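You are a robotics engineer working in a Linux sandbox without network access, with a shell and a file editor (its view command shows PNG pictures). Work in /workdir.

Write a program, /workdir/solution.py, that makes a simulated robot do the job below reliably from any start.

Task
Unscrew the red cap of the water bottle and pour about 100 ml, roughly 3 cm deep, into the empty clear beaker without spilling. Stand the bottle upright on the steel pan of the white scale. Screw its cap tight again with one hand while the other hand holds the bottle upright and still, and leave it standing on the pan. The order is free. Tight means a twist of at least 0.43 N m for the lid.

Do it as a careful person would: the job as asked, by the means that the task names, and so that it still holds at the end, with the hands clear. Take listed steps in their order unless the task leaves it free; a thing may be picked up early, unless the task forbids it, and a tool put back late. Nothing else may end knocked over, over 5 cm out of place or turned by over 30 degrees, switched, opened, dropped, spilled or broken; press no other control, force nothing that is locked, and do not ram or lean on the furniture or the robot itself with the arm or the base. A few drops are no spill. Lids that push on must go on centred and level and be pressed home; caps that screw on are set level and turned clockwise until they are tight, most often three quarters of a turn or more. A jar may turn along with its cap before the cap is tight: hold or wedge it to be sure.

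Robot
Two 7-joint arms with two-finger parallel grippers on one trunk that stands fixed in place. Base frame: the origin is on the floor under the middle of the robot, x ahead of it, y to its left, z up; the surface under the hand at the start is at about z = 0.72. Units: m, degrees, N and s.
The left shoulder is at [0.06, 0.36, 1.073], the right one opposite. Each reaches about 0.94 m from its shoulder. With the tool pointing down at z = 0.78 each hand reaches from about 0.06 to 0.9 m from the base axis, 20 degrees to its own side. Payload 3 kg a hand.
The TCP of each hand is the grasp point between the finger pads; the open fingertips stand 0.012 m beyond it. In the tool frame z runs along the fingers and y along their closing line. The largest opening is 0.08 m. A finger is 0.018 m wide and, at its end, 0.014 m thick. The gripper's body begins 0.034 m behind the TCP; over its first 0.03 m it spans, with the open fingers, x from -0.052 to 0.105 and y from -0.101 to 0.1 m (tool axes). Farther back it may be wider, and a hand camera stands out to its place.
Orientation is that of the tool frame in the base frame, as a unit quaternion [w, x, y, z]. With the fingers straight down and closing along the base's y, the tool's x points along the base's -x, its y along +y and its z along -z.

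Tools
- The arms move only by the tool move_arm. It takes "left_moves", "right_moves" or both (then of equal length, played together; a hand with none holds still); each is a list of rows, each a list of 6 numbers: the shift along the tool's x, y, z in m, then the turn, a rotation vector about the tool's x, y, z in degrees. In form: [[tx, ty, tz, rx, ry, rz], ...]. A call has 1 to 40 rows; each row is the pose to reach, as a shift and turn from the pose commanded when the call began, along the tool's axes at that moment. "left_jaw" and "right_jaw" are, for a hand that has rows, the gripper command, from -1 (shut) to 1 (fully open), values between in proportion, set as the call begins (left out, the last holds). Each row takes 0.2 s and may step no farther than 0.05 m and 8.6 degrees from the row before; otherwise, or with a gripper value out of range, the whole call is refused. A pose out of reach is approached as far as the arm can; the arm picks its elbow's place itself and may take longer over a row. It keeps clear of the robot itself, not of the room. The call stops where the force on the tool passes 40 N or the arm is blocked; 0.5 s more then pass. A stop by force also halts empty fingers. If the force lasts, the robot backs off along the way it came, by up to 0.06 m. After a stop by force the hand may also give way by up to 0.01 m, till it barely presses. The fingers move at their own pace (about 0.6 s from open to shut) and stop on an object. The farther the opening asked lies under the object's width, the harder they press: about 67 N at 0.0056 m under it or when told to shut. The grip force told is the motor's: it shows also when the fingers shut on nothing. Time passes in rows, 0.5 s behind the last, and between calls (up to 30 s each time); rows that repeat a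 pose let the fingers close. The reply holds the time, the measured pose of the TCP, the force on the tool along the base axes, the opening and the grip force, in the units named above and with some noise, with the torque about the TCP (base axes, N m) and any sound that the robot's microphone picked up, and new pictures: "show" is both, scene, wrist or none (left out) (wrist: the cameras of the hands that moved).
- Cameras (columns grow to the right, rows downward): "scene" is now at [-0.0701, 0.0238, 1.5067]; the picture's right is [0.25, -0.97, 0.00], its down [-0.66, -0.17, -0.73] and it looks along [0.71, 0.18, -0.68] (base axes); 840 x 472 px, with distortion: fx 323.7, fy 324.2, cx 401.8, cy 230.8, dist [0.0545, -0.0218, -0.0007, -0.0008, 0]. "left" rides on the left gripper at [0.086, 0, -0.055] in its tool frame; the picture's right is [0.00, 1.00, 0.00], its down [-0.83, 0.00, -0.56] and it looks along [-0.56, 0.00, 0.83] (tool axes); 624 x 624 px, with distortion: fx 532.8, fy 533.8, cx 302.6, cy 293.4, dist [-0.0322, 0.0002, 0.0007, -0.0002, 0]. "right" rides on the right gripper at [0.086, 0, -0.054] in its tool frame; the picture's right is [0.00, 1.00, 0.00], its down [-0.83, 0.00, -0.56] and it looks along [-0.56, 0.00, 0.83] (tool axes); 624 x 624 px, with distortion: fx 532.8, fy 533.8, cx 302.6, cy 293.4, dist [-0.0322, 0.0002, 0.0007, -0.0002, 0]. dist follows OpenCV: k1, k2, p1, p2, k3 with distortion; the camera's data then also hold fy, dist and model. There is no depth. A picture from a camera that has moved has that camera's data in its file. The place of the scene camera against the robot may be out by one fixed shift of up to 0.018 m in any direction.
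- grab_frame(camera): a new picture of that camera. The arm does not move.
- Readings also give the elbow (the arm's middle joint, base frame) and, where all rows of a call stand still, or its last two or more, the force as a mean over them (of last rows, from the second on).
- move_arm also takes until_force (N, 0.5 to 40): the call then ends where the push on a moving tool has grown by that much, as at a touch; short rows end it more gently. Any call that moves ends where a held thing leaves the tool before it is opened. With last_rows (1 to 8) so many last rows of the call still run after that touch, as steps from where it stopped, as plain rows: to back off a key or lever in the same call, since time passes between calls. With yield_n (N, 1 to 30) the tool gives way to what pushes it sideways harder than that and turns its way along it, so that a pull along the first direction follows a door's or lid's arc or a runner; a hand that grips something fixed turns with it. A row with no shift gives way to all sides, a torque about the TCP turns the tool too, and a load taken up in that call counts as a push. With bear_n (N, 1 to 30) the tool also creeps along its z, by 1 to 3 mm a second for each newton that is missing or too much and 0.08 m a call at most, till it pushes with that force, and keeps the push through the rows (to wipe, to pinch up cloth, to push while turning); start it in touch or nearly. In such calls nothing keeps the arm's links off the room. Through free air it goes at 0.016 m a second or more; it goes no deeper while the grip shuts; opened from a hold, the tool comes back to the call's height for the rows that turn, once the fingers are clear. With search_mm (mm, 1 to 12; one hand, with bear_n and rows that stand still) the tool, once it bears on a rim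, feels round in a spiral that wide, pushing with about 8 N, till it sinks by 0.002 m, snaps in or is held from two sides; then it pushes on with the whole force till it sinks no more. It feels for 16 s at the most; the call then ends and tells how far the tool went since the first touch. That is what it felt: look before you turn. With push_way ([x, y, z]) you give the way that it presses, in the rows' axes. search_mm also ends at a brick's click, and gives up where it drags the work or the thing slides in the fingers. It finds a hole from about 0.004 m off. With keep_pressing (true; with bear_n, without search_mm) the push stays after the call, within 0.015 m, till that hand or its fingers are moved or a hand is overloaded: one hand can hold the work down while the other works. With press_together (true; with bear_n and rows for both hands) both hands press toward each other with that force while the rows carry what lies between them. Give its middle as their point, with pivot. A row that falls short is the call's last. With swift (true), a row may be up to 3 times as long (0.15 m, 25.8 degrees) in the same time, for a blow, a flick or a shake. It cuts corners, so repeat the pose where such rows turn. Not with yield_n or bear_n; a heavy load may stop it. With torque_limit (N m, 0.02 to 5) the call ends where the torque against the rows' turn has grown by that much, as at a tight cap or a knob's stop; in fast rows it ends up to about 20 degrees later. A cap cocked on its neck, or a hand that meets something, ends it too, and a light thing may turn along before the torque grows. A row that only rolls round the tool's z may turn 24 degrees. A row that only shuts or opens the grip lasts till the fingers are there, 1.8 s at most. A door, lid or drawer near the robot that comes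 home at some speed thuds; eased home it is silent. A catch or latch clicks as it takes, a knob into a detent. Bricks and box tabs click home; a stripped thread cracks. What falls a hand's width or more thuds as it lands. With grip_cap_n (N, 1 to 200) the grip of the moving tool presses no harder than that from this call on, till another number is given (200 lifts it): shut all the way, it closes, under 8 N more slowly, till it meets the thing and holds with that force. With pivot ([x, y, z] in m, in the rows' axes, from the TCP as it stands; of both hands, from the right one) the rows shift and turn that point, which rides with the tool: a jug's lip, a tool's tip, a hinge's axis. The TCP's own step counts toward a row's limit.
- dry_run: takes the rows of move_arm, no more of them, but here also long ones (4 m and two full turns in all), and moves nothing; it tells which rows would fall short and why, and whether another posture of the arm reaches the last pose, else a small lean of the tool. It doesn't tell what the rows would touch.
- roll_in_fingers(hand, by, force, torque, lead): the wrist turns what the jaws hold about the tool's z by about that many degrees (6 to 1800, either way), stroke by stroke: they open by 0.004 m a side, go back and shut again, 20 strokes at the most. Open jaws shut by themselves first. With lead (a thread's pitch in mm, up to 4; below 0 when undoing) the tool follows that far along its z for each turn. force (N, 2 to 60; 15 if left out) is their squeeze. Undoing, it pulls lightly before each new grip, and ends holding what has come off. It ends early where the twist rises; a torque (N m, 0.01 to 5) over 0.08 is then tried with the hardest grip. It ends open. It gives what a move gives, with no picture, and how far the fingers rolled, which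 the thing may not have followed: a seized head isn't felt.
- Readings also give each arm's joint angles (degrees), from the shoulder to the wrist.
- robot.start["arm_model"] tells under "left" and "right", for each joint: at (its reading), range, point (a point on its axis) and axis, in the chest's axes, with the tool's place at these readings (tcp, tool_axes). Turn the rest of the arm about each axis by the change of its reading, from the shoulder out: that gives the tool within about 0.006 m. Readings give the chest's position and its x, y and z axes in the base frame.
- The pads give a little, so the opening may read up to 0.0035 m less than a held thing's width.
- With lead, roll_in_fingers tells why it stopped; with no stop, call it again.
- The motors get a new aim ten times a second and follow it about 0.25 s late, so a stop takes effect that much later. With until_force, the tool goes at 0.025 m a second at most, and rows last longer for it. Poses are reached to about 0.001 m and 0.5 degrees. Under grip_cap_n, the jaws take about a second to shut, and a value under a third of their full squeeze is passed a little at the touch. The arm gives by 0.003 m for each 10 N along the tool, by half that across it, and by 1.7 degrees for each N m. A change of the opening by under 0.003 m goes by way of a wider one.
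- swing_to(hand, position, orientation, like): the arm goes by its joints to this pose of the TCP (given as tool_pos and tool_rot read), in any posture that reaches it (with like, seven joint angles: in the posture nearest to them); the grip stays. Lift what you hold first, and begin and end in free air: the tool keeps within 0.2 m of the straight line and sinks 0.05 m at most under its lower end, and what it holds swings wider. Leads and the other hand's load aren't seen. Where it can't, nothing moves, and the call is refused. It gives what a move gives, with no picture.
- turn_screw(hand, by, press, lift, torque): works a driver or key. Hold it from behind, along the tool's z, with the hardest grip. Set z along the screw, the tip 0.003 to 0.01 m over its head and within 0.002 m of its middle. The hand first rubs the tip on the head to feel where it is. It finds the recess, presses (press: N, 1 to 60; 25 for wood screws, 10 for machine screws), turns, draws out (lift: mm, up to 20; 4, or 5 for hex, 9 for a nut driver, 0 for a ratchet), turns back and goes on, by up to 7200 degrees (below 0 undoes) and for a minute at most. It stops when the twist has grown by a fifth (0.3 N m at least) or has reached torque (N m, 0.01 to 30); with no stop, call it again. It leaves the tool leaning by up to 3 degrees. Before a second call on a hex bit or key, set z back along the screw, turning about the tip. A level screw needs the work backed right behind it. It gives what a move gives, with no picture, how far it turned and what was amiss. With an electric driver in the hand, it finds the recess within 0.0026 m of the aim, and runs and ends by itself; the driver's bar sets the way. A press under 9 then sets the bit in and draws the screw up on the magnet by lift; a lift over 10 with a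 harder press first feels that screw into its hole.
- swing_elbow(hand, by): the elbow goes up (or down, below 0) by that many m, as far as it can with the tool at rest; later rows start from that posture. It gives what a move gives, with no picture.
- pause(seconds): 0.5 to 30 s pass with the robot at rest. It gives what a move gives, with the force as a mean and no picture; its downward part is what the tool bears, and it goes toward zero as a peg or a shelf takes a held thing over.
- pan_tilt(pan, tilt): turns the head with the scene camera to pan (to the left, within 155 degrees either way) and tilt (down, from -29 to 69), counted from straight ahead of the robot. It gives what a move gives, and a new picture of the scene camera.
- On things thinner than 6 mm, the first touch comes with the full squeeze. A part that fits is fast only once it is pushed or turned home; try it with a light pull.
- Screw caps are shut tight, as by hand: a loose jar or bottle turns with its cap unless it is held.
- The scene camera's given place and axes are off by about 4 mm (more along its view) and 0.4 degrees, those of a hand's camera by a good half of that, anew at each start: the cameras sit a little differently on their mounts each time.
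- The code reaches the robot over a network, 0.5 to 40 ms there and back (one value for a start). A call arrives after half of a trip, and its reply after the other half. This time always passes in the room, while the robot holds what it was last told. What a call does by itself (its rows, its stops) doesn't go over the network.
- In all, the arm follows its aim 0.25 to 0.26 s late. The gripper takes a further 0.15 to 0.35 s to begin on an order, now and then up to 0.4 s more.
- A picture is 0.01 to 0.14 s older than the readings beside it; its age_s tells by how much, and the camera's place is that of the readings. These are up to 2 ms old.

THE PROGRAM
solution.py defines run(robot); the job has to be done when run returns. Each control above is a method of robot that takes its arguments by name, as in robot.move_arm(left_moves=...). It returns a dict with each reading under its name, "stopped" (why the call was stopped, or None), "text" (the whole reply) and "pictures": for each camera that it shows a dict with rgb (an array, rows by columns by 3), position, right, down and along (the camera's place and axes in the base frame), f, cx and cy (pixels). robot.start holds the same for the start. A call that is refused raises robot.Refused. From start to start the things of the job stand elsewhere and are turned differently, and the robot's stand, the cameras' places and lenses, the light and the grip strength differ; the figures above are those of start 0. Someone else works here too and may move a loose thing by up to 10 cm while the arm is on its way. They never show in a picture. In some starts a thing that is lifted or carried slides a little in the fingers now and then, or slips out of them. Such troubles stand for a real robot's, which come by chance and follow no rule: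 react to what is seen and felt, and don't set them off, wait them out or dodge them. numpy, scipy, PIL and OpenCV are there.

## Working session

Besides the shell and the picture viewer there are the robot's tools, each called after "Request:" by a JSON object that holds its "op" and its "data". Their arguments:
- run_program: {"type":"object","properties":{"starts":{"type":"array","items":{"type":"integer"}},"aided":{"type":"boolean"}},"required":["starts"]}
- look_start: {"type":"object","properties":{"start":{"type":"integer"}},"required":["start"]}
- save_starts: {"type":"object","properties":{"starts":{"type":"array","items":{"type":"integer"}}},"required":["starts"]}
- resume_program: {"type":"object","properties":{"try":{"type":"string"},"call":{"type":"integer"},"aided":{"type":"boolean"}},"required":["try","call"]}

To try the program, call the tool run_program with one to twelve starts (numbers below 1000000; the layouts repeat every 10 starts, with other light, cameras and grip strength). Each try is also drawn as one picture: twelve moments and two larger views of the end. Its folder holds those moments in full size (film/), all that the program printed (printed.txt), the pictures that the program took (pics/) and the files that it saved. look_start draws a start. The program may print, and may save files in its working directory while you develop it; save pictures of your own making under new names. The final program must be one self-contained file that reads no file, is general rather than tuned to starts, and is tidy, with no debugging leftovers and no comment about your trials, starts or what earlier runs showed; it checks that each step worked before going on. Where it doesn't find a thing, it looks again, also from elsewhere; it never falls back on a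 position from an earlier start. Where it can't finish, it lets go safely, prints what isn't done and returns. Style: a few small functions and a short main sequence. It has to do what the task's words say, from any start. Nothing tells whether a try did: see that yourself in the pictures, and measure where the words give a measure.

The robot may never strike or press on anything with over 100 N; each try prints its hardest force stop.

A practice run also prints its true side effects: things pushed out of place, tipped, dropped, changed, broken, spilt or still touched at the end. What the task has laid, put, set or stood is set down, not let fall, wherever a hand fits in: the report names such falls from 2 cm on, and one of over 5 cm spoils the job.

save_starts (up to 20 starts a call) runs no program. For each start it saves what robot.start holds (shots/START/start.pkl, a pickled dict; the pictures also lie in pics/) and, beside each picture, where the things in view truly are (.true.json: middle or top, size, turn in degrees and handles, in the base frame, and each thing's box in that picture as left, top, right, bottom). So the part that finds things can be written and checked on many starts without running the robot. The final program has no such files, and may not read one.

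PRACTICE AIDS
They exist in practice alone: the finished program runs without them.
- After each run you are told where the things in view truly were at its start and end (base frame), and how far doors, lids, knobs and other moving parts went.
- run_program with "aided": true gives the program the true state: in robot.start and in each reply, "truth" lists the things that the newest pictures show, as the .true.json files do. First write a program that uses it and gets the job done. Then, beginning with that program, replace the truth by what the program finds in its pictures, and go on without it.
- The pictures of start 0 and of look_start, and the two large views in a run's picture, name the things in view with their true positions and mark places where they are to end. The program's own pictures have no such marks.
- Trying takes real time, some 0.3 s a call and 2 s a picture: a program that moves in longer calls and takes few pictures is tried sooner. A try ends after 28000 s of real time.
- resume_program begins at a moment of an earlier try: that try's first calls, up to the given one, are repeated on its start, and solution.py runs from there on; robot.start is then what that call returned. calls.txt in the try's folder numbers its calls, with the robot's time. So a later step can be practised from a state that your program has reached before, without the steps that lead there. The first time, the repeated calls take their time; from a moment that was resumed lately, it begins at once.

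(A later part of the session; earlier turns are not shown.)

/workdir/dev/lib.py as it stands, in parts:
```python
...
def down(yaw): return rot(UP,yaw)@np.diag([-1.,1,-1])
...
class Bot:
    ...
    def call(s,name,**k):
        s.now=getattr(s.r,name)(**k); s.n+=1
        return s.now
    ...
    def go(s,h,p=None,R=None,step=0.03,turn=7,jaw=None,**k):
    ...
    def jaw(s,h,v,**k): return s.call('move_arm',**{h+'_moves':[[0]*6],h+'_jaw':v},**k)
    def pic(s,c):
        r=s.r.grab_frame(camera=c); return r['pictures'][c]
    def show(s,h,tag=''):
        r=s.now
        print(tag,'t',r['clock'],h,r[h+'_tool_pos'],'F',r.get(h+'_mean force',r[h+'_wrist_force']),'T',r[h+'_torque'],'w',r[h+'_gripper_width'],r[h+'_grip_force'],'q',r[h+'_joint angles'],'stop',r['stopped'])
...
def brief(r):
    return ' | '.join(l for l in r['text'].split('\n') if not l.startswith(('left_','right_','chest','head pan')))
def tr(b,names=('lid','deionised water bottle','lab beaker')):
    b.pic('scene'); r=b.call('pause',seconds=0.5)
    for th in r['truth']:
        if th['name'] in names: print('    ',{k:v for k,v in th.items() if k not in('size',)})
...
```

```bash
cd /workdir/runs/010_start0; cat printed.txt | grep -v STOP | sed 's/ q \[.*//; s/.size.: [^]]*]//' | cut -c1-250 | head -22
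```

```text
[0, 0] t 84.5 right [0.5482, 0.2137, 0.962] F [-0.33, -0.17, 0.26] T [-0.04, -0.08, 0.01] w 0.0334 65.3
{'name': 'lid', 'centre': [0.548, 0.214, 0.959], , 'yaw': -125.0, 'tilt': 0, 'foot_top_z': [0.947, 0.97]}
[1, 0] t 96.6 right [0.5487, 0.213, 0.9621] F [-1.66, 0.96, 0.42] T [-0.01, 0.0, 0.0] w 0.0334 65.4
{'name': 'lid', 'centre': [0.549, 0.213, 0.959], , 'yaw': -125.0, 'tilt': 0, 'foot_top_z': [0.948, 0.97]}
[2, 0] t 107.6 right [0.5507, 0.2128, 0.9773] F [-0.08, 0.21, 0.42] T [0.02, -0.04, -0.02] w 0.0334 64.6
clock: 114.7 | right joints allow a turn about the tool's z of: [130.0, -200.0] | the right tool went since the first touch: [-0.003, 0.001, -0.0154] | stopped in row 3 (right hand): it sank and bears again, or is held from two sides; the commanded p
  searched t 114.7 right [0.5477, 0.2137, 0.9618] F [0.13, -0.22, 4.57] T [0.04, -0.02, 0.02] w 0.0334 65.8
{'name': 'lid', 'centre': [0.548, 0.214, 0.959], , 'yaw': -125.0, 'tilt': 0, 'foot_top_z': [0.948, 0.97]}
[-2, 0] t 125.7 right [0.5453, 0.2126, 0.9774] F [0.19, -0.33, 0.07] T [-0.01, -0.02, 0.02] w 0.0334 66.0
clock: 131.1 | right joints allow a turn about the tool's z of: [130.0, -200.0] | the right tool went since the first touch: [0.0017, -0.0007, -0.0152] | stopped in row 3 (right hand): it sank and bears again, or is held from two sides; the commanded
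  searched t 131.1 right [0.5471, 0.2121, 0.9621] F [-0.09, 0.21, 4.1] T [-0.03, -0.02, 0.0] w 0.0334 65.7
{'name': 'lid', 'centre': [0.547, 0.212, 0.959], , 'yaw': -125.0, 'tilt': 1, 'foot_top_z': [0.948, 0.97]}
[0, 2] t 142.0 right [0.5481, 0.2148, 0.9776] F [0.04, 0.04, 0.52] T [0.01, 0.0, 0.01] w 0.0334 65.5
clock: 147.8 | right joints allow a turn about the tool's z of: [130.0, -200.0] | the right tool went since the first touch: [-0.001, -0.0019, -0.0156] | stopped in row 3 (right hand): it sank and bears again, or is held from two sides; the commanded
  searched t 147.8 right [0.5472, 0.2132, 0.9621] F [-0.08, -0.08, 4.32] T [0.02, 0.09, -0.02] w 0.0334 65.6
{'name': 'lid', 'centre': [0.547, 0.213, 0.959], , 'yaw': -125.0, 'tilt': 0, 'foot_top_z': [0.947, 0.97]}
[0, -2] t 159.0 right [0.5485, 0.211, 0.9772] F [-0.11, 0.13, 0.51] T [-0.04, 0.03, -0.02] w 0.0334 65.6
clock: 166.3 | right joints allow a turn about the tool's z of: [130.0, -200.0] | the right tool went since the first touch: [-0.0018, 0.0031, -0.0151] | stopped in row 3 (right hand): it sank and bears again, or is held from two sides; the commanded
  searched t 166.3 right [0.5466, 0.2141, 0.9621] F [0.21, -0.1, 4.6] T [0.02, 0.01, -0.01] w 0.0334 65.4
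{'name': 'lid', 'centre': [0.547, 0.214, 0.959], , 'yaw': -125.0, 'tilt': 0, 'foot_top_z': [0.948, 0.97]}
[3, 0] t 177.4 right [0.5513, 0.2133, 0.9778] F [0.27, 0.17, 0.23] T [0.02, -0.01, 0.03] w 0.0334 65.1
clock: 187.4 | right joints allow a turn about the tool's z of: [130.0, -200.0] | the right tool went since the first touch: [-0.0043, 0.0021, -0.0153] | stopped in row 3 (right hand): it sank and bears again, or is held from two sides; the commanded
```

```bash
cd /workdir/dev; grep " 84.5 s" ../runs/010_start0/calls.txt; cat > e4.py <<'E'
def run(robot):
    b=Bot(robot)
    r=b.call('roll_in_fingers',hand='right',by=900,force=40,torque=0.65,lead=3); print(brief(r)); b.show('right'); b.show('left')
    tr(b,['lid','deionised water bottle'])
    b.jaw('right',-1); r=b.call('pause',seconds=1); b.show('right')
    for i in range(12):
        r=b.call('move_arm',right_moves=[[0,0,0,0,0,1]]*3); b.show('right',brief(r)[12:30]); print(r['left_torque'],[(t['yaw'],t['centre']) for t in r['truth'] if t['name'] in('lid','deionised water bottle')])
        if abs(r['right_torque'][2])>0.9: break
    b.jaw('right',0.5)
E
cat lib.py e4.py > ../solution.py
```

```text
42 84.5 s pause
```

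Request:
{"op": "resume_program", "data": {"try": "010_start0", "call": 42, "aided": true}}

```text
start 0: the program ran to its end; ended at 126 s after 13 calls; force stops 0; side effects: water bottle is still touched; picture: runs/011_start0/film.png
truly, at the start (base frame, m): deionised water bottle middle [0.548, 0.213, 0.841], turned 55.0 degrees; lab beaker middle [0.543, 0.015, 0.767], turned 140.0 degrees; top of the scale pan top [0.489, -0.196, 0.76], turned 95.0 degrees; lid middle [0.548, 0.213, 0.955], turned 55.0 degrees; scale tare button middle [0.594, -0.134, 0.759], slid to -0.0 (shut 0.0, open 0.004); scale pan middle [0.489, -0.196, 0.757], slid to 0.0002 (shut 0.0, open 0.004); counting scale middle [0.519, -0.193, 0.738], turned 95.0 degrees; relay middle [0.69, 0.429, 0.739], turned -92.0 degrees
truly, at the end (base frame, m): deionised water bottle middle [0.548, 0.213, 0.842], turned 55.0 degrees; lab beaker middle [0.543, 0.015, 0.767], turned 140.0 degrees; lid middle [0.548, 0.214, 0.956], turned -36.0 degrees; relay middle [0.69, 0.429, 0.739], turned -92.0 degrees; circuit board middle [0.747, 0.04, 0.784], turned -90.0 degrees; stock bin middle [0.715, 0.455, 0.782], turned -90.0 degrees; circuit board middle [0.787, 0.04, 0.784], turned -90.0 degrees; relay middle [0.685, 0.483, 0.739], turned -100.0 degrees; board rack middle [0.792, 0.04, 0.745], turned -90.0 degrees; relay middle [0.77, 0.427, 0.739], turned -76.0 degrees; circuit board middle [0.827, 0.04, 0.784], turned -90.0 degrees; relay middle [0.765, 0.481, 0.739], turned -84.0 degrees; counting scale middle [0.519, -0.193, 0.738], turned 95.0 degrees; scale pan middle [0.489, -0.196, 0.757], slid to 0.0002 (shut 0.0, open 0.004)
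truly, parts that move: scale tare button slides from 0 (shut) to 4 (open) mm: -0 at the start, -0 to -0 on the way, -0 at the end; scale pan slides from 0 (shut) to 4 (open) mm: 0.2 at the start, 0.2 to 0.2 on the way, 0.2 at the end
97.4, -60.2, 121.1, 65.6, 49.3, 78.7, 17.2] stop the twist at the wrist rose to the torque asked for
 t 112.7 left [0.5445, 0.2172, 0.8292] F [-0.48, -0.35, 0.2] T [0.09, -0.01, -0.02] w 0.0668 33.5 q [-7.5, 32.8, 4.8, 143.3, 126.6, 85.6, 1.6] stop the twist at the wrist rose to the torque asked for
     {'name': 'deionised water bottle', 'centre': [0.548, 0.213, 0.842], 'yaw': 55.0, 'tilt': 0, 'foot_top_z': [0.72, 0.963]}
     {'name': 'lid', 'centre': [0.548, 0.214, 0.956], 'yaw': -34.0, 'tilt': 0, 'foot_top_z': [0.945, 0.967]}
 t 116.9 right [0.5475, 0.2135, 0.9597] F [-0.06, -0.1, -0.01] T [-0.05, -0.01, 0.02] w 0.0336 66.8 q [-97.4, -60.3, 121.1, 65.6, 49.3, 78.7, 17.2] stop None
 | right joints al t 118.0 right [0.5475, 0.2135, 0.9596] F [-0.19, -0.3, 0.1] T [-0.03, 0.02, 0.15] w 0.0336 66.9 q [-97.4, -60.3, 121.0, 65.6, 49.3, 78.8, 17.6] stop None
[0.01, -0.03, -0.19] [(55.0, [0.547, 0.213, 0.842]), (-35.0, [0.548, 0.214, 0.956])]
 | right joints al t 119.2 right [0.5479, 0.2137, 0.9597] F [-1.1, -0.67, 0.34] T [0.0, 0.06, 0.47] w 0.0336 66.7 q [-97.6, -60.5, 121.0, 65.2, 49.4, 79.0, 18.3] stop None
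[0.05, 0.07, -0.44] [(54.0, [0.548, 0.214, 0.842]), (-36.0, [0.548, 0.214, 0.956])]
 | right joints al t 120.4 right [0.547, 0.2129, 0.9595] F [-0.77, -0.98, 0.01] T [-0.26, 0.01, 0.7] w 0.0336 66.9 q [-97.1, -60.4, 120.8, 65.8, 49.4, 78.8, 18.8] stop None
[0.15, 0.13, -0.72] [(54.0, [0.547, 0.213, 0.842]), (-36.0, [0.547, 0.213, 0.956])]
 | right joints al t 121.5 right [0.5477, 0.2135, 0.9597] F [-0.8, -1.69, 0.12] T [-0.38, -0.02, 0.74] w 0.0336 67.3 q [-97.5, -60.6, 120.8, 65.1, 49.4, 79.2, 19.7] stop None
[0.0, 0.03, -0.74] [(54.0, [0.548, 0.213, 0.842]), (-37.0, [0.548, 0.214, 0.956])]
 | right joints al t 122.6 right [0.5476, 0.2136, 0.9596] F [-0.46, -2.02, 0.48] T [-0.31, -0.03, 0.75] w 0.0336 66.6 q [-97.4, -60.7, 120.6, 65.0, 49.5, 79.3, 21.0] stop None
[0.09, 0.0, -0.77] [(54.0, [0.548, 0.214, 0.842]), (-38.0, [0.548, 0.214, 0.956])]
 | right joints al t 123.7 right [0.5475, 0.214, 0.9596] F [-0.05, -2.7, -0.01] T [-0.24, -0.09, 0.77] w 0.0336 66.8 q [-97.4, -60.8, 120.5, 65.0, 49.6, 79.4, 21.7] stop None
[0.01, 0.01, -0.77] [(54.0, [0.547, 0.214, 0.842]), (-38.0, [0.548, 0.214, 0.956])]
 | right joints al t 124.8 right [0.5473, 0.2135, 0.9596] F [-0.15, -1.48, 0.36] T [-0.19, -0.1, 0.94] w 0.0336 66.9 q [-97.1, -60.6, 120.4, 65.6, 49.9, 79.0, 22.1] stop None
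[0.04, 0.03, -0.93] [(53.0, [0.547, 0.214, 0.842]), (-38.0, [0.547, 0.214, 0.956])]
```

```bash
cd /workdir/runs/011_start0; cat printed.txt | grep -v STOP | sed 's/ q \[.*//; s/.size.: [^]]*]//' | cut -c1-250 | head -12
```

```text
clock: 112.7 | fingers rolled: 242.0 | strokes: 4 | stopped: the twist at the wrist rose to the torque asked for
 t 112.7 right [0.5475, 0.2136, 0.9597] F [0.0, -0.09, 0.04] T [-0.01, 0.03, 0.02] w 0.0516 0.0
 t 112.7 left [0.5445, 0.2172, 0.8292] F [-0.48, -0.35, 0.2] T [0.09, -0.01, -0.02] w 0.0668 33.5
     {'name': 'deionised water bottle', 'centre': [0.548, 0.213, 0.842], 'yaw': 55.0, 'tilt': 0, 'foot_top_z': [0.72, 0.963]}
     {'name': 'lid', 'centre': [0.548, 0.214, 0.956], 'yaw': -34.0, 'tilt': 0, 'foot_top_z': [0.945, 0.967]}
 t 116.9 right [0.5475, 0.2135, 0.9597] F [-0.06, -0.1, -0.01] T [-0.05, -0.01, 0.02] w 0.0336 66.8
 | right joints al t 118.0 right [0.5475, 0.2135, 0.9596] F [-0.19, -0.3, 0.1] T [-0.03, 0.02, 0.15] w 0.0336 66.9
[0.01, -0.03, -0.19] [(55.0, [0.547, 0.213, 0.842]), (-35.0, [0.548, 0.214, 0.956])]
 | right joints al t 119.2 right [0.5479, 0.2137, 0.9597] F [-1.1, -0.67, 0.34] T [0.0, 0.06, 0.47] w 0.0336 66.7
[0.05, 0.07, -0.44] [(54.0, [0.548, 0.214, 0.842]), (-36.0, [0.548, 0.214, 0.956])]
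 | right joints al t 120.4 right [0.547, 0.2129, 0.9595] F [-0.77, -0.98, 0.01] T [-0.26, 0.01, 0.7] w 0.0336 66.9
[0.15, 0.13, -0.72] [(54.0, [0.547, 0.213, 0.842]), (-36.0, [0.547, 0.213, 0.956])]
```

```bash
cd /workdir/dev; cat > e5.py <<'E'
def run(robot):
    b=Bot(robot)
    b.go('left',[0.36,0.24,1.24],down(0),step=0.04); b.show('left')
    b.go('right',[0.36,-0.14,1.24],down(0),step=0.04); b.show('right')
    pics=[b.call('pan_tilt',pan=3,tilt=48)['pictures']['scene'],b.pic('left'),b.pic('right')]
    r=b.call('pause',seconds=0.5)
    pickle.dump((pics,r['truth']),open('survey.pkl','wb'))
E
cat lib.py e5.py > ../solution.py
```

```text
(no output)
```

Request:
{"op": "run_program", "data": {"starts": [0,1,2,3,4,5,6,7,8,9,10,11], "aided": true}}

```text
start 0: the program ran to its end; ended at 6 s after 6 calls; force stops 0; side effects: none; picture: runs/012_start0/film.png
truly, at the start (base frame, m): deionised water bottle middle [0.548, 0.213, 0.841], turned 55.0 degrees; lab beaker middle [0.543, 0.015, 0.767], turned 140.0 degrees; top of the scale pan top [0.489, -0.196, 0.76], turned 95.0 degrees; lid middle [0.548, 0.213, 0.955], turned 55.0 degrees; scale tare button middle [0.594, -0.134, 0.759], slid to -0.0 (shut 0.0, open 0.004); scale pan middle [0.489, -0.196, 0.757], slid to 0.0002 (shut 0.0, open 0.004); counting scale middle [0.519, -0.193, 0.738], turned 95.0 degrees; relay middle [0.69, 0.429, 0.739], turned -92.0 degrees
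truly, at the end (base frame, m): deionised water bottle middle [0.548, 0.213, 0.841], turned 55.0 degrees; lab beaker middle [0.543, 0.015, 0.767], turned 140.0 degrees; top of the scale pan top [0.489, -0.196, 0.76], turned 95.0 degrees; lid middle [0.548, 0.213, 0.955], turned 55.0 degrees
truly, parts that move: scale tare button slides from 0 (shut) to 4 (open) mm: -0 at the start, -0 to -0 on the way, -0 at the end; scale pan slides from 0 (shut) to 4 (open) mm: 0.2 at the start, 0.2 to 0.2 on the way, 0.2 at the end
 t 2.0 left [0.3571, 0.2411, 1.2393] F [-0.86, 0.56, 0.37] T [0.02, -0.01, -0.02] w 0.0797 0.1 q [8.9, -42.9, 8.4, 132.0, 5.7, 90.6, 15.2] stop None
 t 4.1 right [0.3591, -0.138, 1.2376] F [-0.73, -0.11, -0.22] T [0.02, 0.03, -0.03] w 0.08 0.1 q [25.4, -33.5, 8.1, 126.1, 4.5, 87.1, 32.0] stop None

start 1: the program ran to its end; ended at 6 s after 6 calls; force stops 0; side effects: none; picture: runs/012_start1/film.png
truly, at the start (base frame, m): deionised water bottle middle [0.452, 0.107, 0.841], turned 133.0 degrees; lab beaker middle [0.628, 0.016, 0.767], turned -100.0 degrees; top of the scale pan top [0.54, -0.258, 0.76], turned -175.0 degrees; lid middle [0.452, 0.107, 0.955], turned 133.0 degrees; scale pan middle [0.54, -0.258, 0.757], slid to 0.0002 (shut 0.0, open 0.004); scale tare button middle [0.478, -0.153, 0.759], slid to -0.0 (shut 0.0, open 0.004); counting scale middle [0.537, -0.228, 0.738], turned -175.0 degrees
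truly, at the end (base frame, m): deionised water bottle middle [0.452, 0.107, 0.841], turned 133.0 degrees; lab beaker middle [0.628, 0.016, 0.767], turned -100.0 degrees; top of the scale pan top [0.54, -0.258, 0.76], turned -175.0 degrees; lid middle [0.452, 0.107, 0.955], turned 133.0 degrees
truly, parts that move: scale pan slides from 0 (shut) to 4 (open) mm: 0.2 at the start, 0.2 to 0.2 on the way, 0.2 at the end; scale tare button slides from 0 (shut) to 4 (open) mm: -0 at the start, -0 to -0 on the way, -0 at the end
 t 2.0 left [0.361, 0.2396, 1.2387] F [-0.8, -0.23, -0.04] T [0.04, -0.01, 0.01] w 0.0802 0.0 q [11.3, -42.0, 6.9, 131.7, 4.6, 90.1, 16.5] stop None
 t 4.1 right [0.3603, -0.1397, 1.2387] F [-0.58, 0.25, 0.45] T [-0.01, -0.01, 0.0] w 0.08 0.0 q [16.4, -34.4, 14.3, 125.8, 8.0, 87.8, 27.9] stop None

start 2: the program ran to its end; ended at 7 s after 6 calls; force stops 0; side effects: none; picture: runs/012_start2/film.png
truly, at the start (base frame, m): deionised water bottle middle [0.572, 0.374, 0.841], turned -101.0 degrees; lab beaker middle [0.788, 0.154, 0.767], turned -15.0 degrees; top of the scale pan top [0.693, -0.005, 0.76], turned -79.0 degrees; lid middle [0.572, 0.374, 0.955], turned -101.0 degrees; scale tare button middle [0.595, -0.077, 0.759], slid to -0.0 (shut 0.0, open 0.004); scale pan middle [0.693, -0.005, 0.757], slid to 0.0002 (shut 0.0, open 0.004); counting scale middle [0.664, -0.011, 0.738], turned -79.0 degrees
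truly, at the end (base frame, m): deionised water bottle middle [0.572, 0.374, 0.841], turned -101.0 degrees; lab beaker middle [0.788, 0.154, 0.767], turned -15.0 degrees; top of the scale pan top [0.693, -0.005, 0.76], turned -79.0 degrees; lid middle [0.572, 0.374, 0.955], turned -101.0 degrees
truly, parts that move: scale tare button slides from 0 (shut) to 4 (open) mm: -0 at the start, -0 to -0 on the way, -0 at the end; scale pan slides from 0 (shut) to 4 (open) mm: 0.2 at the start, 0.2 to 0.2 on the way, 0.2 at the end
 t 2.6 left [0.3564, 0.2403, 1.242] F [-0.42, -0.7, 0.13] T [0.0, 0.01, 0.02] w 0.0798 0.1 q [-7.9, -45.7, 18.8, 131.2, 13.4, 92.9, 6.2] stop None
 t 4.5 right [0.3585, -0.1389, 1.2398] F [-0.34, -0.54, 0.29] T [-0.01, -0.03, -0.02] w 0.0799 0.1 q [31.7, -33.3, 3.5, 125.9, 1.9, 87.3, 34.5] stop None

start 3: the program ran to its end; ended at 7 s after 6 calls; force stops 0; side effects: none; picture: runs/012_start3/film.png
truly, at the start (base frame, m): deionised water bottle middle [0.519, 0.338, 0.841], turned 43.0 degrees; lab beaker middle [0.555, 0.148, 0.767], turned 173.0 degrees; top of the scale pan top [0.701, -0.061, 0.76], turned 111.0 degrees; lid middle [0.519, 0.338, 0.955], turned 43.0 degrees; scale pan middle [0.701, -0.061, 0.757], slid to 0.0002 (shut 0.0, open 0.004)
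truly, at the end (base frame, m): deionised water bottle middle [0.519, 0.338, 0.841], turned 43.0 degrees; lab beaker middle [0.555, 0.148, 0.767], turned 173.0 degrees; top of the scale pan top [0.701, -0.061, 0.76], turned 111.0 degrees; lid middle [0.519, 0.338, 0.955], turned 43.0 degrees
truly, parts that move: scale pan slides from 0 (shut) to 4 (open) mm: 0.2 at the start, 0.2 to 0.2 on the way, 0.2 at the end
 t 2.4 left [0.3588, 0.2406, 1.2388] F [-0.5, -0.54, 0.14] T [-0.01, 0.01, 0.0] w 0.0801 0.1 q [-3.9, -44.6, 16.5, 131.6, 11.5, 91.7, 8.4] stop None
 t 4.9 right [0.3604, -0.1406, 1.2398] F [-0.28, -0.28, 0.07] T [0.04, 0.02, -0.04] w 0.0799 0.1 q [27.7, -33.3, 6.1, 125.8, 3.4, 87.4, 32.7] stop None

start 4: the program ran to its end; ended at 7 s after 6 calls; force stops 0; side effects: none; picture: runs/012_start4/film.png
truly, at the start (base frame, m): deionised water bottle middle [0.484, 0.151, 0.841], turned -57.0 degrees; lab beaker middle [0.447, -0.051, 0.767], turned 105.0 degrees; top of the scale pan top [0.602, -0.196, 0.76], turned 86.0 degrees; lid middle [0.484, 0.151, 0.955], turned -57.0 degrees; scale pan middle [0.602, -0.196, 0.757], slid to 0.0002 (shut 0.0, open 0.004); counting scale middle [0.632, -0.198, 0.738], turned 86.0 degrees; scale tare button middle [0.715, -0.152, 0.759], slid to -0.0 (shut 0.0, open 0.004); relay middle [0.64, 0.429, 0.739], turned -92.0 degrees; stock bin middle [0.665, 0.455, 0.782], turned -90.0 degrees; relay middle [0.72, 0.427, 0.739], turned -76.0 degrees; relay middle [0.635, 0.483, 0.739], turned -100.0 degrees
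truly, at the end (base frame, m): deionised water bottle middle [0.484, 0.151, 0.841], turned -57.0 degrees; lab beaker middle [0.447, -0.051, 0.767], turned 105.0 degrees; top of the scale pan top [0.602, -0.196, 0.76], turned 86.0 degrees; lid middle [0.484, 0.151, 0.955], turned -57.0 degrees
truly, parts that move: scale pan slides from 0 (shut) to 4 (open) mm: 0.2 at the start, 0.2 to 0.2 on the way, 0.2 at the end; scale tare button slides from 0 (shut) to 4 (open) mm: -0 at the start, -0 to -0 on the way, -0 at the end
 t 2.2 left [0.3586, 0.2397, 1.2394] F [-0.81, 0.16, 0.07] T [-0.01, -0.03, 0.0] w 0.0798 0.0 q [10.3, -42.5, 7.6, 131.7, 5.1, 90.4, 16.0] stop None
 t 4.4 right [0.361, -0.14, 1.2397] F [-0.9, -0.42, 0.21] T [0.0, 0.01, 0.01] w 0.08 0.2 q [23.2, -33.6, 9.4, 125.7, 5.2, 87.5, 30.8] stop None

start 5: the program ran to its end; ended at 7 s after 6 calls; force stops 0; side effects: none; picture: runs/012_start5/film.png
truly, at the start (base frame, m): deionised water bottle middle [0.484, -0.032, 0.841], turned -39.0 degrees; lab beaker middle [0.664, 0.086, 0.767], turned -103.0 degrees; top of the scale pan top [0.601, -0.223, 0.76], turned 4.0 degrees; lid middle [0.484, -0.032, 0.955], turned -39.0 degrees; scale pan middle [0.601, -0.223, 0.757], slid to 0.0002 (shut 0.0, open 0.004); scale tare button middle [0.661, -0.329, 0.759], slid to -0.0 (shut 0.0, open 0.004); counting scale middle [0.603, -0.253, 0.738], turned 4.0 degrees; relay middle [0.711, -0.458, 0.738], turned -90.0 degrees
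truly, at the end (base frame, m): deionised water bottle middle [0.484, -0.032, 0.841], turned -39.0 degrees; lab beaker middle [0.664, 0.086, 0.767], turned -103.0 degrees; top of the scale pan top [0.601, -0.223, 0.76], turned 4.0 degrees; lid middle [0.484, -0.032, 0.955], turned -39.0 degrees
truly, parts that move: scale pan slides from 0 (shut) to 4 (open) mm: 0.2 at the start, 0.2 to 0.2 on the way, 0.2 at the end; scale tare button slides from 0 (shut) to 4 (open) mm: -0 at the start, -0 to -0 on the way, -0 at the end
 t 2.1 left [0.3581, 0.2393, 1.2395] F [-0.8, 0.22, 0.63] T [0.0, -0.04, -0.03] w 0.0803 0.0 q [12.9, -42.3, 6.0, 131.8, 4.0, 90.3, 17.4] stop None
 t 4.6 right [0.3591, -0.141, 1.2384] F [-0.28, 0.16, -0.13] T [0.02, 0.01, -0.01] w 0.08 0.1 q [15.0, -34.9, 15.1, 126.1, 8.6, 87.9, 27.3] stop None

start 6: the program ran to its end; ended at 7 s after 6 calls; force stops 0; side effects: none; picture: runs/012_start6/film.png
truly, at the start (base frame, m): deionised water bottle middle [0.393, 0.248, 0.841], turned 61.0 degrees; lab beaker middle [0.585, -0.036, 0.767], turned -169.0 degrees; top of the scale pan top [0.547, -0.27, 0.76], turned -90.0 degrees; lid middle [0.393, 0.248, 0.955], turned 61.0 degrees; circuit board middle [0.671, -0.06, 0.784], turned -90.0 degrees; circuit board middle [0.711, -0.06, 0.784], turned -90.0 degrees; circuit board middle [0.751, -0.06, 0.784], turned -90.0 degrees; scale pan middle [0.547, -0.27, 0.757], slid to 0.0002 (shut 0.0, open 0.004); board rack middle [0.716, -0.06, 0.745], turned -90.0 degrees; stock bin middle [0.715, 0.355, 0.782], turned -90.0 degrees; relay middle [0.69, 0.329, 0.739], turned -92.0 degrees; counting scale middle [0.517, -0.27, 0.738], turned -90.0 degrees; relay middle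 [0.685, 0.383, 0.739], turned -100.0 degrees; relay middle [0.758, -0.268, 0.737], turned -90.0 degrees; scale tare button middle [0.437, -0.322, 0.759], slid to -0.0 (shut 0.0, open 0.004)
truly, at the end (base frame, m): deionised water bottle middle [0.393, 0.248, 0.841], turned 61.0 degrees; lab beaker middle [0.585, -0.036, 0.767], turned -169.0 degrees; top of the scale pan top [0.547, -0.27, 0.76], turned -90.0 degrees; lid middle [0.393, 0.248, 0.955], turned 61.0 degrees
truly, parts that move: scale pan slides from 0 (shut) to 4 (open) mm: 0.2 at the start, 0.2 to 0.2 on the way, 0.2 at the end; scale tare button slides from 0 (shut) to 4 (open) mm: -0 at the start, -0 to -0 on the way, -0 at the end
 t 2.2 left [0.3591, 0.2392, 1.2397] F [-0.82, -0.29, 0.19] T [-0.01, 0.0, 0.03] w 0.0799 0.0 q [6.0, -42.8, 10.5, 131.6, 7.1, 90.7, 13.8] stop None
 t 4.5 right [0.3583, -0.1402, 1.2392] F [-0.95, -0.32, 0.15] T [0.01, 0.01, -0.01] w 0.08 0.1 q [22.4, -34.0, 10.1, 126.0, 5.6, 87.6, 30.6] stop None

start 7: the program ran to its end; ended at 7 s after 6 calls; force stops 0; side effects: none; picture: runs/012_start7/film.png
truly, at the start (base frame, m): deionised water bottle middle [0.549, 0.3, 0.841], turned 138.0 degrees; lab beaker middle [0.544, -0.001, 0.767], turned -172.0 degrees; top of the scale pan top [0.686, -0.294, 0.76], turned -175.0 degrees; lid middle [0.549, 0.3, 0.955], turned 138.0 degrees; scale tare button middle [0.624, -0.189, 0.759], slid to -0.0 (shut 0.0, open 0.004)
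truly, at the end (base frame, m): deionised water bottle middle [0.549, 0.3, 0.841], turned 138.0 degrees; lab beaker middle [0.544, -0.001, 0.767], turned -172.0 degrees; top of the scale pan top [0.686, -0.294, 0.76], turned -175.0 degrees; lid middle [0.549, 0.3, 0.955], turned 138.0 degrees
truly, parts that move: scale tare button slides from 0 (shut) to 4 (open) mm: -0 at the start, -0 to -0 on the way, -0 at the end
 t 2.0 left [0.36, 0.2406, 1.2393] F [-0.37, -0.3, -0.06] T [0.04, -0.02, -0.02] w 0.08 0.1 q [6.1, -42.7, 10.2, 131.6, 6.9, 90.6, 13.7] stop None
 t 4.3 right [0.3591, -0.1393, 1.2401] F [-0.61, -0.22, 0.23] T [0.03, -0.01, 0.0] w 0.08 0.0 q [25.8, -33.5, 7.7, 125.8, 4.2, 87.5, 32.0] stop None

start 8: the program ran to its end; ended at 7 s after 6 calls; force stops 0; side effects: none; picture: runs/012_start8/film.png
truly, at the start (base frame, m): deionised water bottle middle [0.572, 0.213, 0.841], turned 66.0 degrees; lab beaker middle [0.84, 0.059, 0.767], turned -148.0 degrees; top of the scale pan top [0.784, -0.191, 0.76], turned -108.0 degrees; lid middle [0.572, 0.213, 0.955], turned 66.0 degrees; scale tare button middle [0.664, -0.205, 0.759], slid to -0.0 (shut 0.0, open 0.004); scale pan middle [0.784, -0.191, 0.757], slid to 0.0002 (shut 0.0, open 0.004); counting scale middle [0.756, -0.181, 0.738], turned -108.0 degrees
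truly, at the end (base frame, m): deionised water bottle middle [0.572, 0.213, 0.841], turned 66.0 degrees; lab beaker middle [0.84, 0.059, 0.767], turned -148.0 degrees; top of the scale pan top [0.784, -0.191, 0.76], turned -108.0 degrees; lid middle [0.572, 0.213, 0.955], turned 66.0 degrees
truly, parts that move: scale tare button slides from 0 (shut) to 4 (open) mm: -0 at the start, -0 to -0 on the way, -0 at the end; scale pan slides from 0 (shut) to 4 (open) mm: 0.2 at the start, 0.2 to 0.2 on the way, 0.2 at the end
 t 2.7 left [0.36, 0.2408, 1.2402] F [-0.46, -0.12, -0.05] T [-0.01, -0.01, -0.01] w 0.0802 0.0 q [10.0, -42.3, 7.7, 131.5, 5.1, 90.5, 15.7] stop None
 t 5.2 right [0.3602, -0.1404, 1.2408] F [-0.79, 0.05, -0.05] T [-0.01, -0.03, -0.02] w 0.08 0.1 q [23.8, -33.6, 8.9, 125.6, 4.9, 87.7, 31.1] stop None

start 9: the program ran to its end; ended at 6 s after 6 calls; force stops 0; side effects: none; picture: runs/012_start9/film.png
truly, at the start (base frame, m): deionised water bottle middle [0.715, 0.212, 0.841], turned -115.0 degrees; lab beaker middle [0.413, 0.118, 0.767], turned -10.0 degrees; top of the scale pan top [0.527, -0.192, 0.76], turned -68.0 degrees; lid middle [0.715, 0.212, 0.955], turned -115.0 degrees; scale pan middle [0.527, -0.192, 0.757], slid to 0.0002 (shut 0.0, open 0.004); circuit board middle [0.643, 0.04, 0.784], turned -90.0 degrees; counting scale middle [0.499, -0.203, 0.738], turned -68.0 degrees; stock bin middle [0.665, 0.455, 0.782], turned -90.0 degrees; circuit board middle [0.683, 0.04, 0.784], turned -90.0 degrees; relay middle [0.64, 0.429, 0.739], turned -92.0 degrees; scale tare button middle [0.445, -0.282, 0.759], slid to -0.0 (shut 0.0, open 0.004); circuit board middle [0.723, 0.04, 0.784], turned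 -90.0 degrees
truly, at the end (base frame, m): deionised water bottle middle [0.715, 0.212, 0.841], turned -115.0 degrees; lab beaker middle [0.413, 0.118, 0.767], turned -10.0 degrees; top of the scale pan top [0.527, -0.192, 0.76], turned -68.0 degrees
truly, parts that move: scale pan slides from 0 (shut) to 4 (open) mm: 0.2 at the start, 0.2 to 0.2 on the way, 0.2 at the end; scale tare button slides from 0 (shut) to 4 (open) mm: -0 at the start, -0 to -0 on the way, -0 at the end
 t 2.2 left [0.3593, 0.2419, 1.241] F [-0.58, -0.2, 0.54] T [-0.02, -0.02, 0.03] w 0.08 0.1 q [7.4, -42.6, 9.3, 131.5, 6.3, 90.8, 14.3] stop None
 t 4.2 right [0.3629, -0.1399, 1.2405] F [-0.61, -0.6, 0.11] T [0.03, 0.02, -0.02] w 0.0799 0.0 q [25.6, -33.0, 7.5, 125.4, 4.1, 87.4, 31.8] stop None

start 10: the program ran to its end; ended at 7 s after 6 calls; force stops 0; side effects: none; picture: runs/012_start10/film.png
truly, at the start (base frame, m): deionised water bottle middle [0.548, 0.213, 0.841], turned 55.0 degrees; lab beaker middle [0.543, 0.015, 0.767], turned 140.0 degrees; top of the scale pan top [0.489, -0.196, 0.76], turned 95.0 degrees; lid middle [0.548, 0.213, 0.955], turned 55.0 degrees; scale tare button middle [0.594, -0.134, 0.759], slid to -0.0 (shut 0.0, open 0.004); scale pan middle [0.489, -0.196, 0.757], slid to 0.0002 (shut 0.0, open 0.004); circuit board middle [0.747, 0.04, 0.784], turned -90.0 degrees; counting scale middle [0.519, -0.193, 0.738], turned 95.0 degrees; circuit board middle [0.787, 0.04, 0.784], turned -90.0 degrees; circuit board middle [0.827, 0.04, 0.784], turned -90.0 degrees
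truly, at the end (base frame, m): deionised water bottle middle [0.548, 0.213, 0.841], turned 55.0 degrees; lab beaker middle [0.543, 0.015, 0.767], turned 140.0 degrees; top of the scale pan top [0.489, -0.196, 0.76], turned 95.0 degrees; lid middle [0.548, 0.213, 0.955], turned 55.0 degrees
truly, parts that move: scale tare button slides from 0 (shut) to 4 (open) mm: -0 at the start, -0 to -0 on the way, -0 at the end; scale pan slides from 0 (shut) to 4 (open) mm: 0.2 at the start, 0.2 to 0.2 on the way, 0.2 at the end
 t 1.8 left [0.3595, 0.2404, 1.2406] F [-0.27, -0.36, -0.01] T [0.02, -0.02, 0.01] w 0.0803 0.0 q [6.6, -42.7, 9.9, 131.5, 6.7, 90.8, 14.0] stop None
 t 4.3 right [0.3603, -0.1393, 1.2399] F [-0.7, 0.36, 0.6] T [0.01, 0.0, -0.01] w 0.0797 0.1 q [21.7, -33.7, 10.5, 125.7, 5.8, 87.6, 30.3] stop None

start 11: the program ran to its end; ended at 7 s after 6 calls; force stops 0; side effects: none; picture: runs/012_start11/film.png
truly, at the start (base frame, m): deionised water bottle middle [0.452, 0.107, 0.841], turned 133.0 degrees; lab beaker middle [0.628, 0.016, 0.767], turned -100.0 degrees; top of the scale pan top [0.54, -0.258, 0.76], turned -175.0 degrees; lid middle [0.452, 0.107, 0.955], turned 133.0 degrees; stock bin middle [0.665, 0.405, 0.782], turned -90.0 degrees; scale tare button middle [0.478, -0.153, 0.759], slid to -0.0 (shut 0.0, open 0.004); relay middle [0.64, 0.379, 0.739], turned -92.0 degrees; scale pan middle [0.54, -0.258, 0.757], slid to 0.0002 (shut 0.0, open 0.004); relay middle [0.72, 0.377, 0.739], turned -76.0 degrees; relay middle [0.635, 0.433, 0.739], turned -100.0 degrees; counting scale middle [0.537, -0.228, 0.738], turned -175.0 degrees; relay middle [0.715, 0.431, 0.739], turned -84.0 degrees
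truly, at the end (base frame, m): deionised water bottle middle [0.452, 0.107, 0.841], turned 133.0 degrees; lab beaker middle [0.628, 0.016, 0.767], turned -100.0 degrees; top of the scale pan top [0.54, -0.258, 0.76], turned -175.0 degrees; lid middle [0.452, 0.107, 0.955], turned 133.0 degrees
truly, parts that move: scale tare button slides from 0 (shut) to 4 (open) mm: -0 at the start, -0 to -0 on the way, -0 at the end; scale pan slides from 0 (shut) to 4 (open) mm: 0.2 at the start, 0.2 to 0.2 on the way, 0.2 at the end
 t 2.7 left [0.3596, 0.2399, 1.2391] F [-1.04, 0.22, 0.3] T [-0.01, -0.02, -0.02] w 0.0797 0.1 q [11.4, -42.2, 6.8, 131.8, 4.6, 90.2, 16.5] stop None
 t 4.4 right [0.3607, -0.1397, 1.2397] F [-0.73, 0.4, 0.34] T [-0.01, -0.01, -0.01] w 0.08 0.1 q [17.7, -34.2, 13.3, 125.6, 7.4, 87.8, 28.5] stop None
```

```bash
cd /workdir; mkdir -p data; for s in 0 1 2 3 4 5 6 7 8 9 10 11; do cp runs/012_start$s/survey.pkl data/survey$s.pkl; done; python3 - <<'E'
import pickle,cv2,numpy as np
rows=[]
for ss in ((0,2,6),(8,9,10)):
    r=[]
    for s in ss:
        p,_=pickle.load(open(f'data/survey{s}.pkl','rb'))
        r+= [p[2]['rgb'],p[1]['rgb']]
    rows.append(np.hstack(r))
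cv2.imwrite('/tmp/m.png',cv2.resize(np.vstack(rows)[:,:,::-1],None,fx=.52,fy=.52,interpolation=cv2.INTER_AREA))
E
```

```text
(no output)
```

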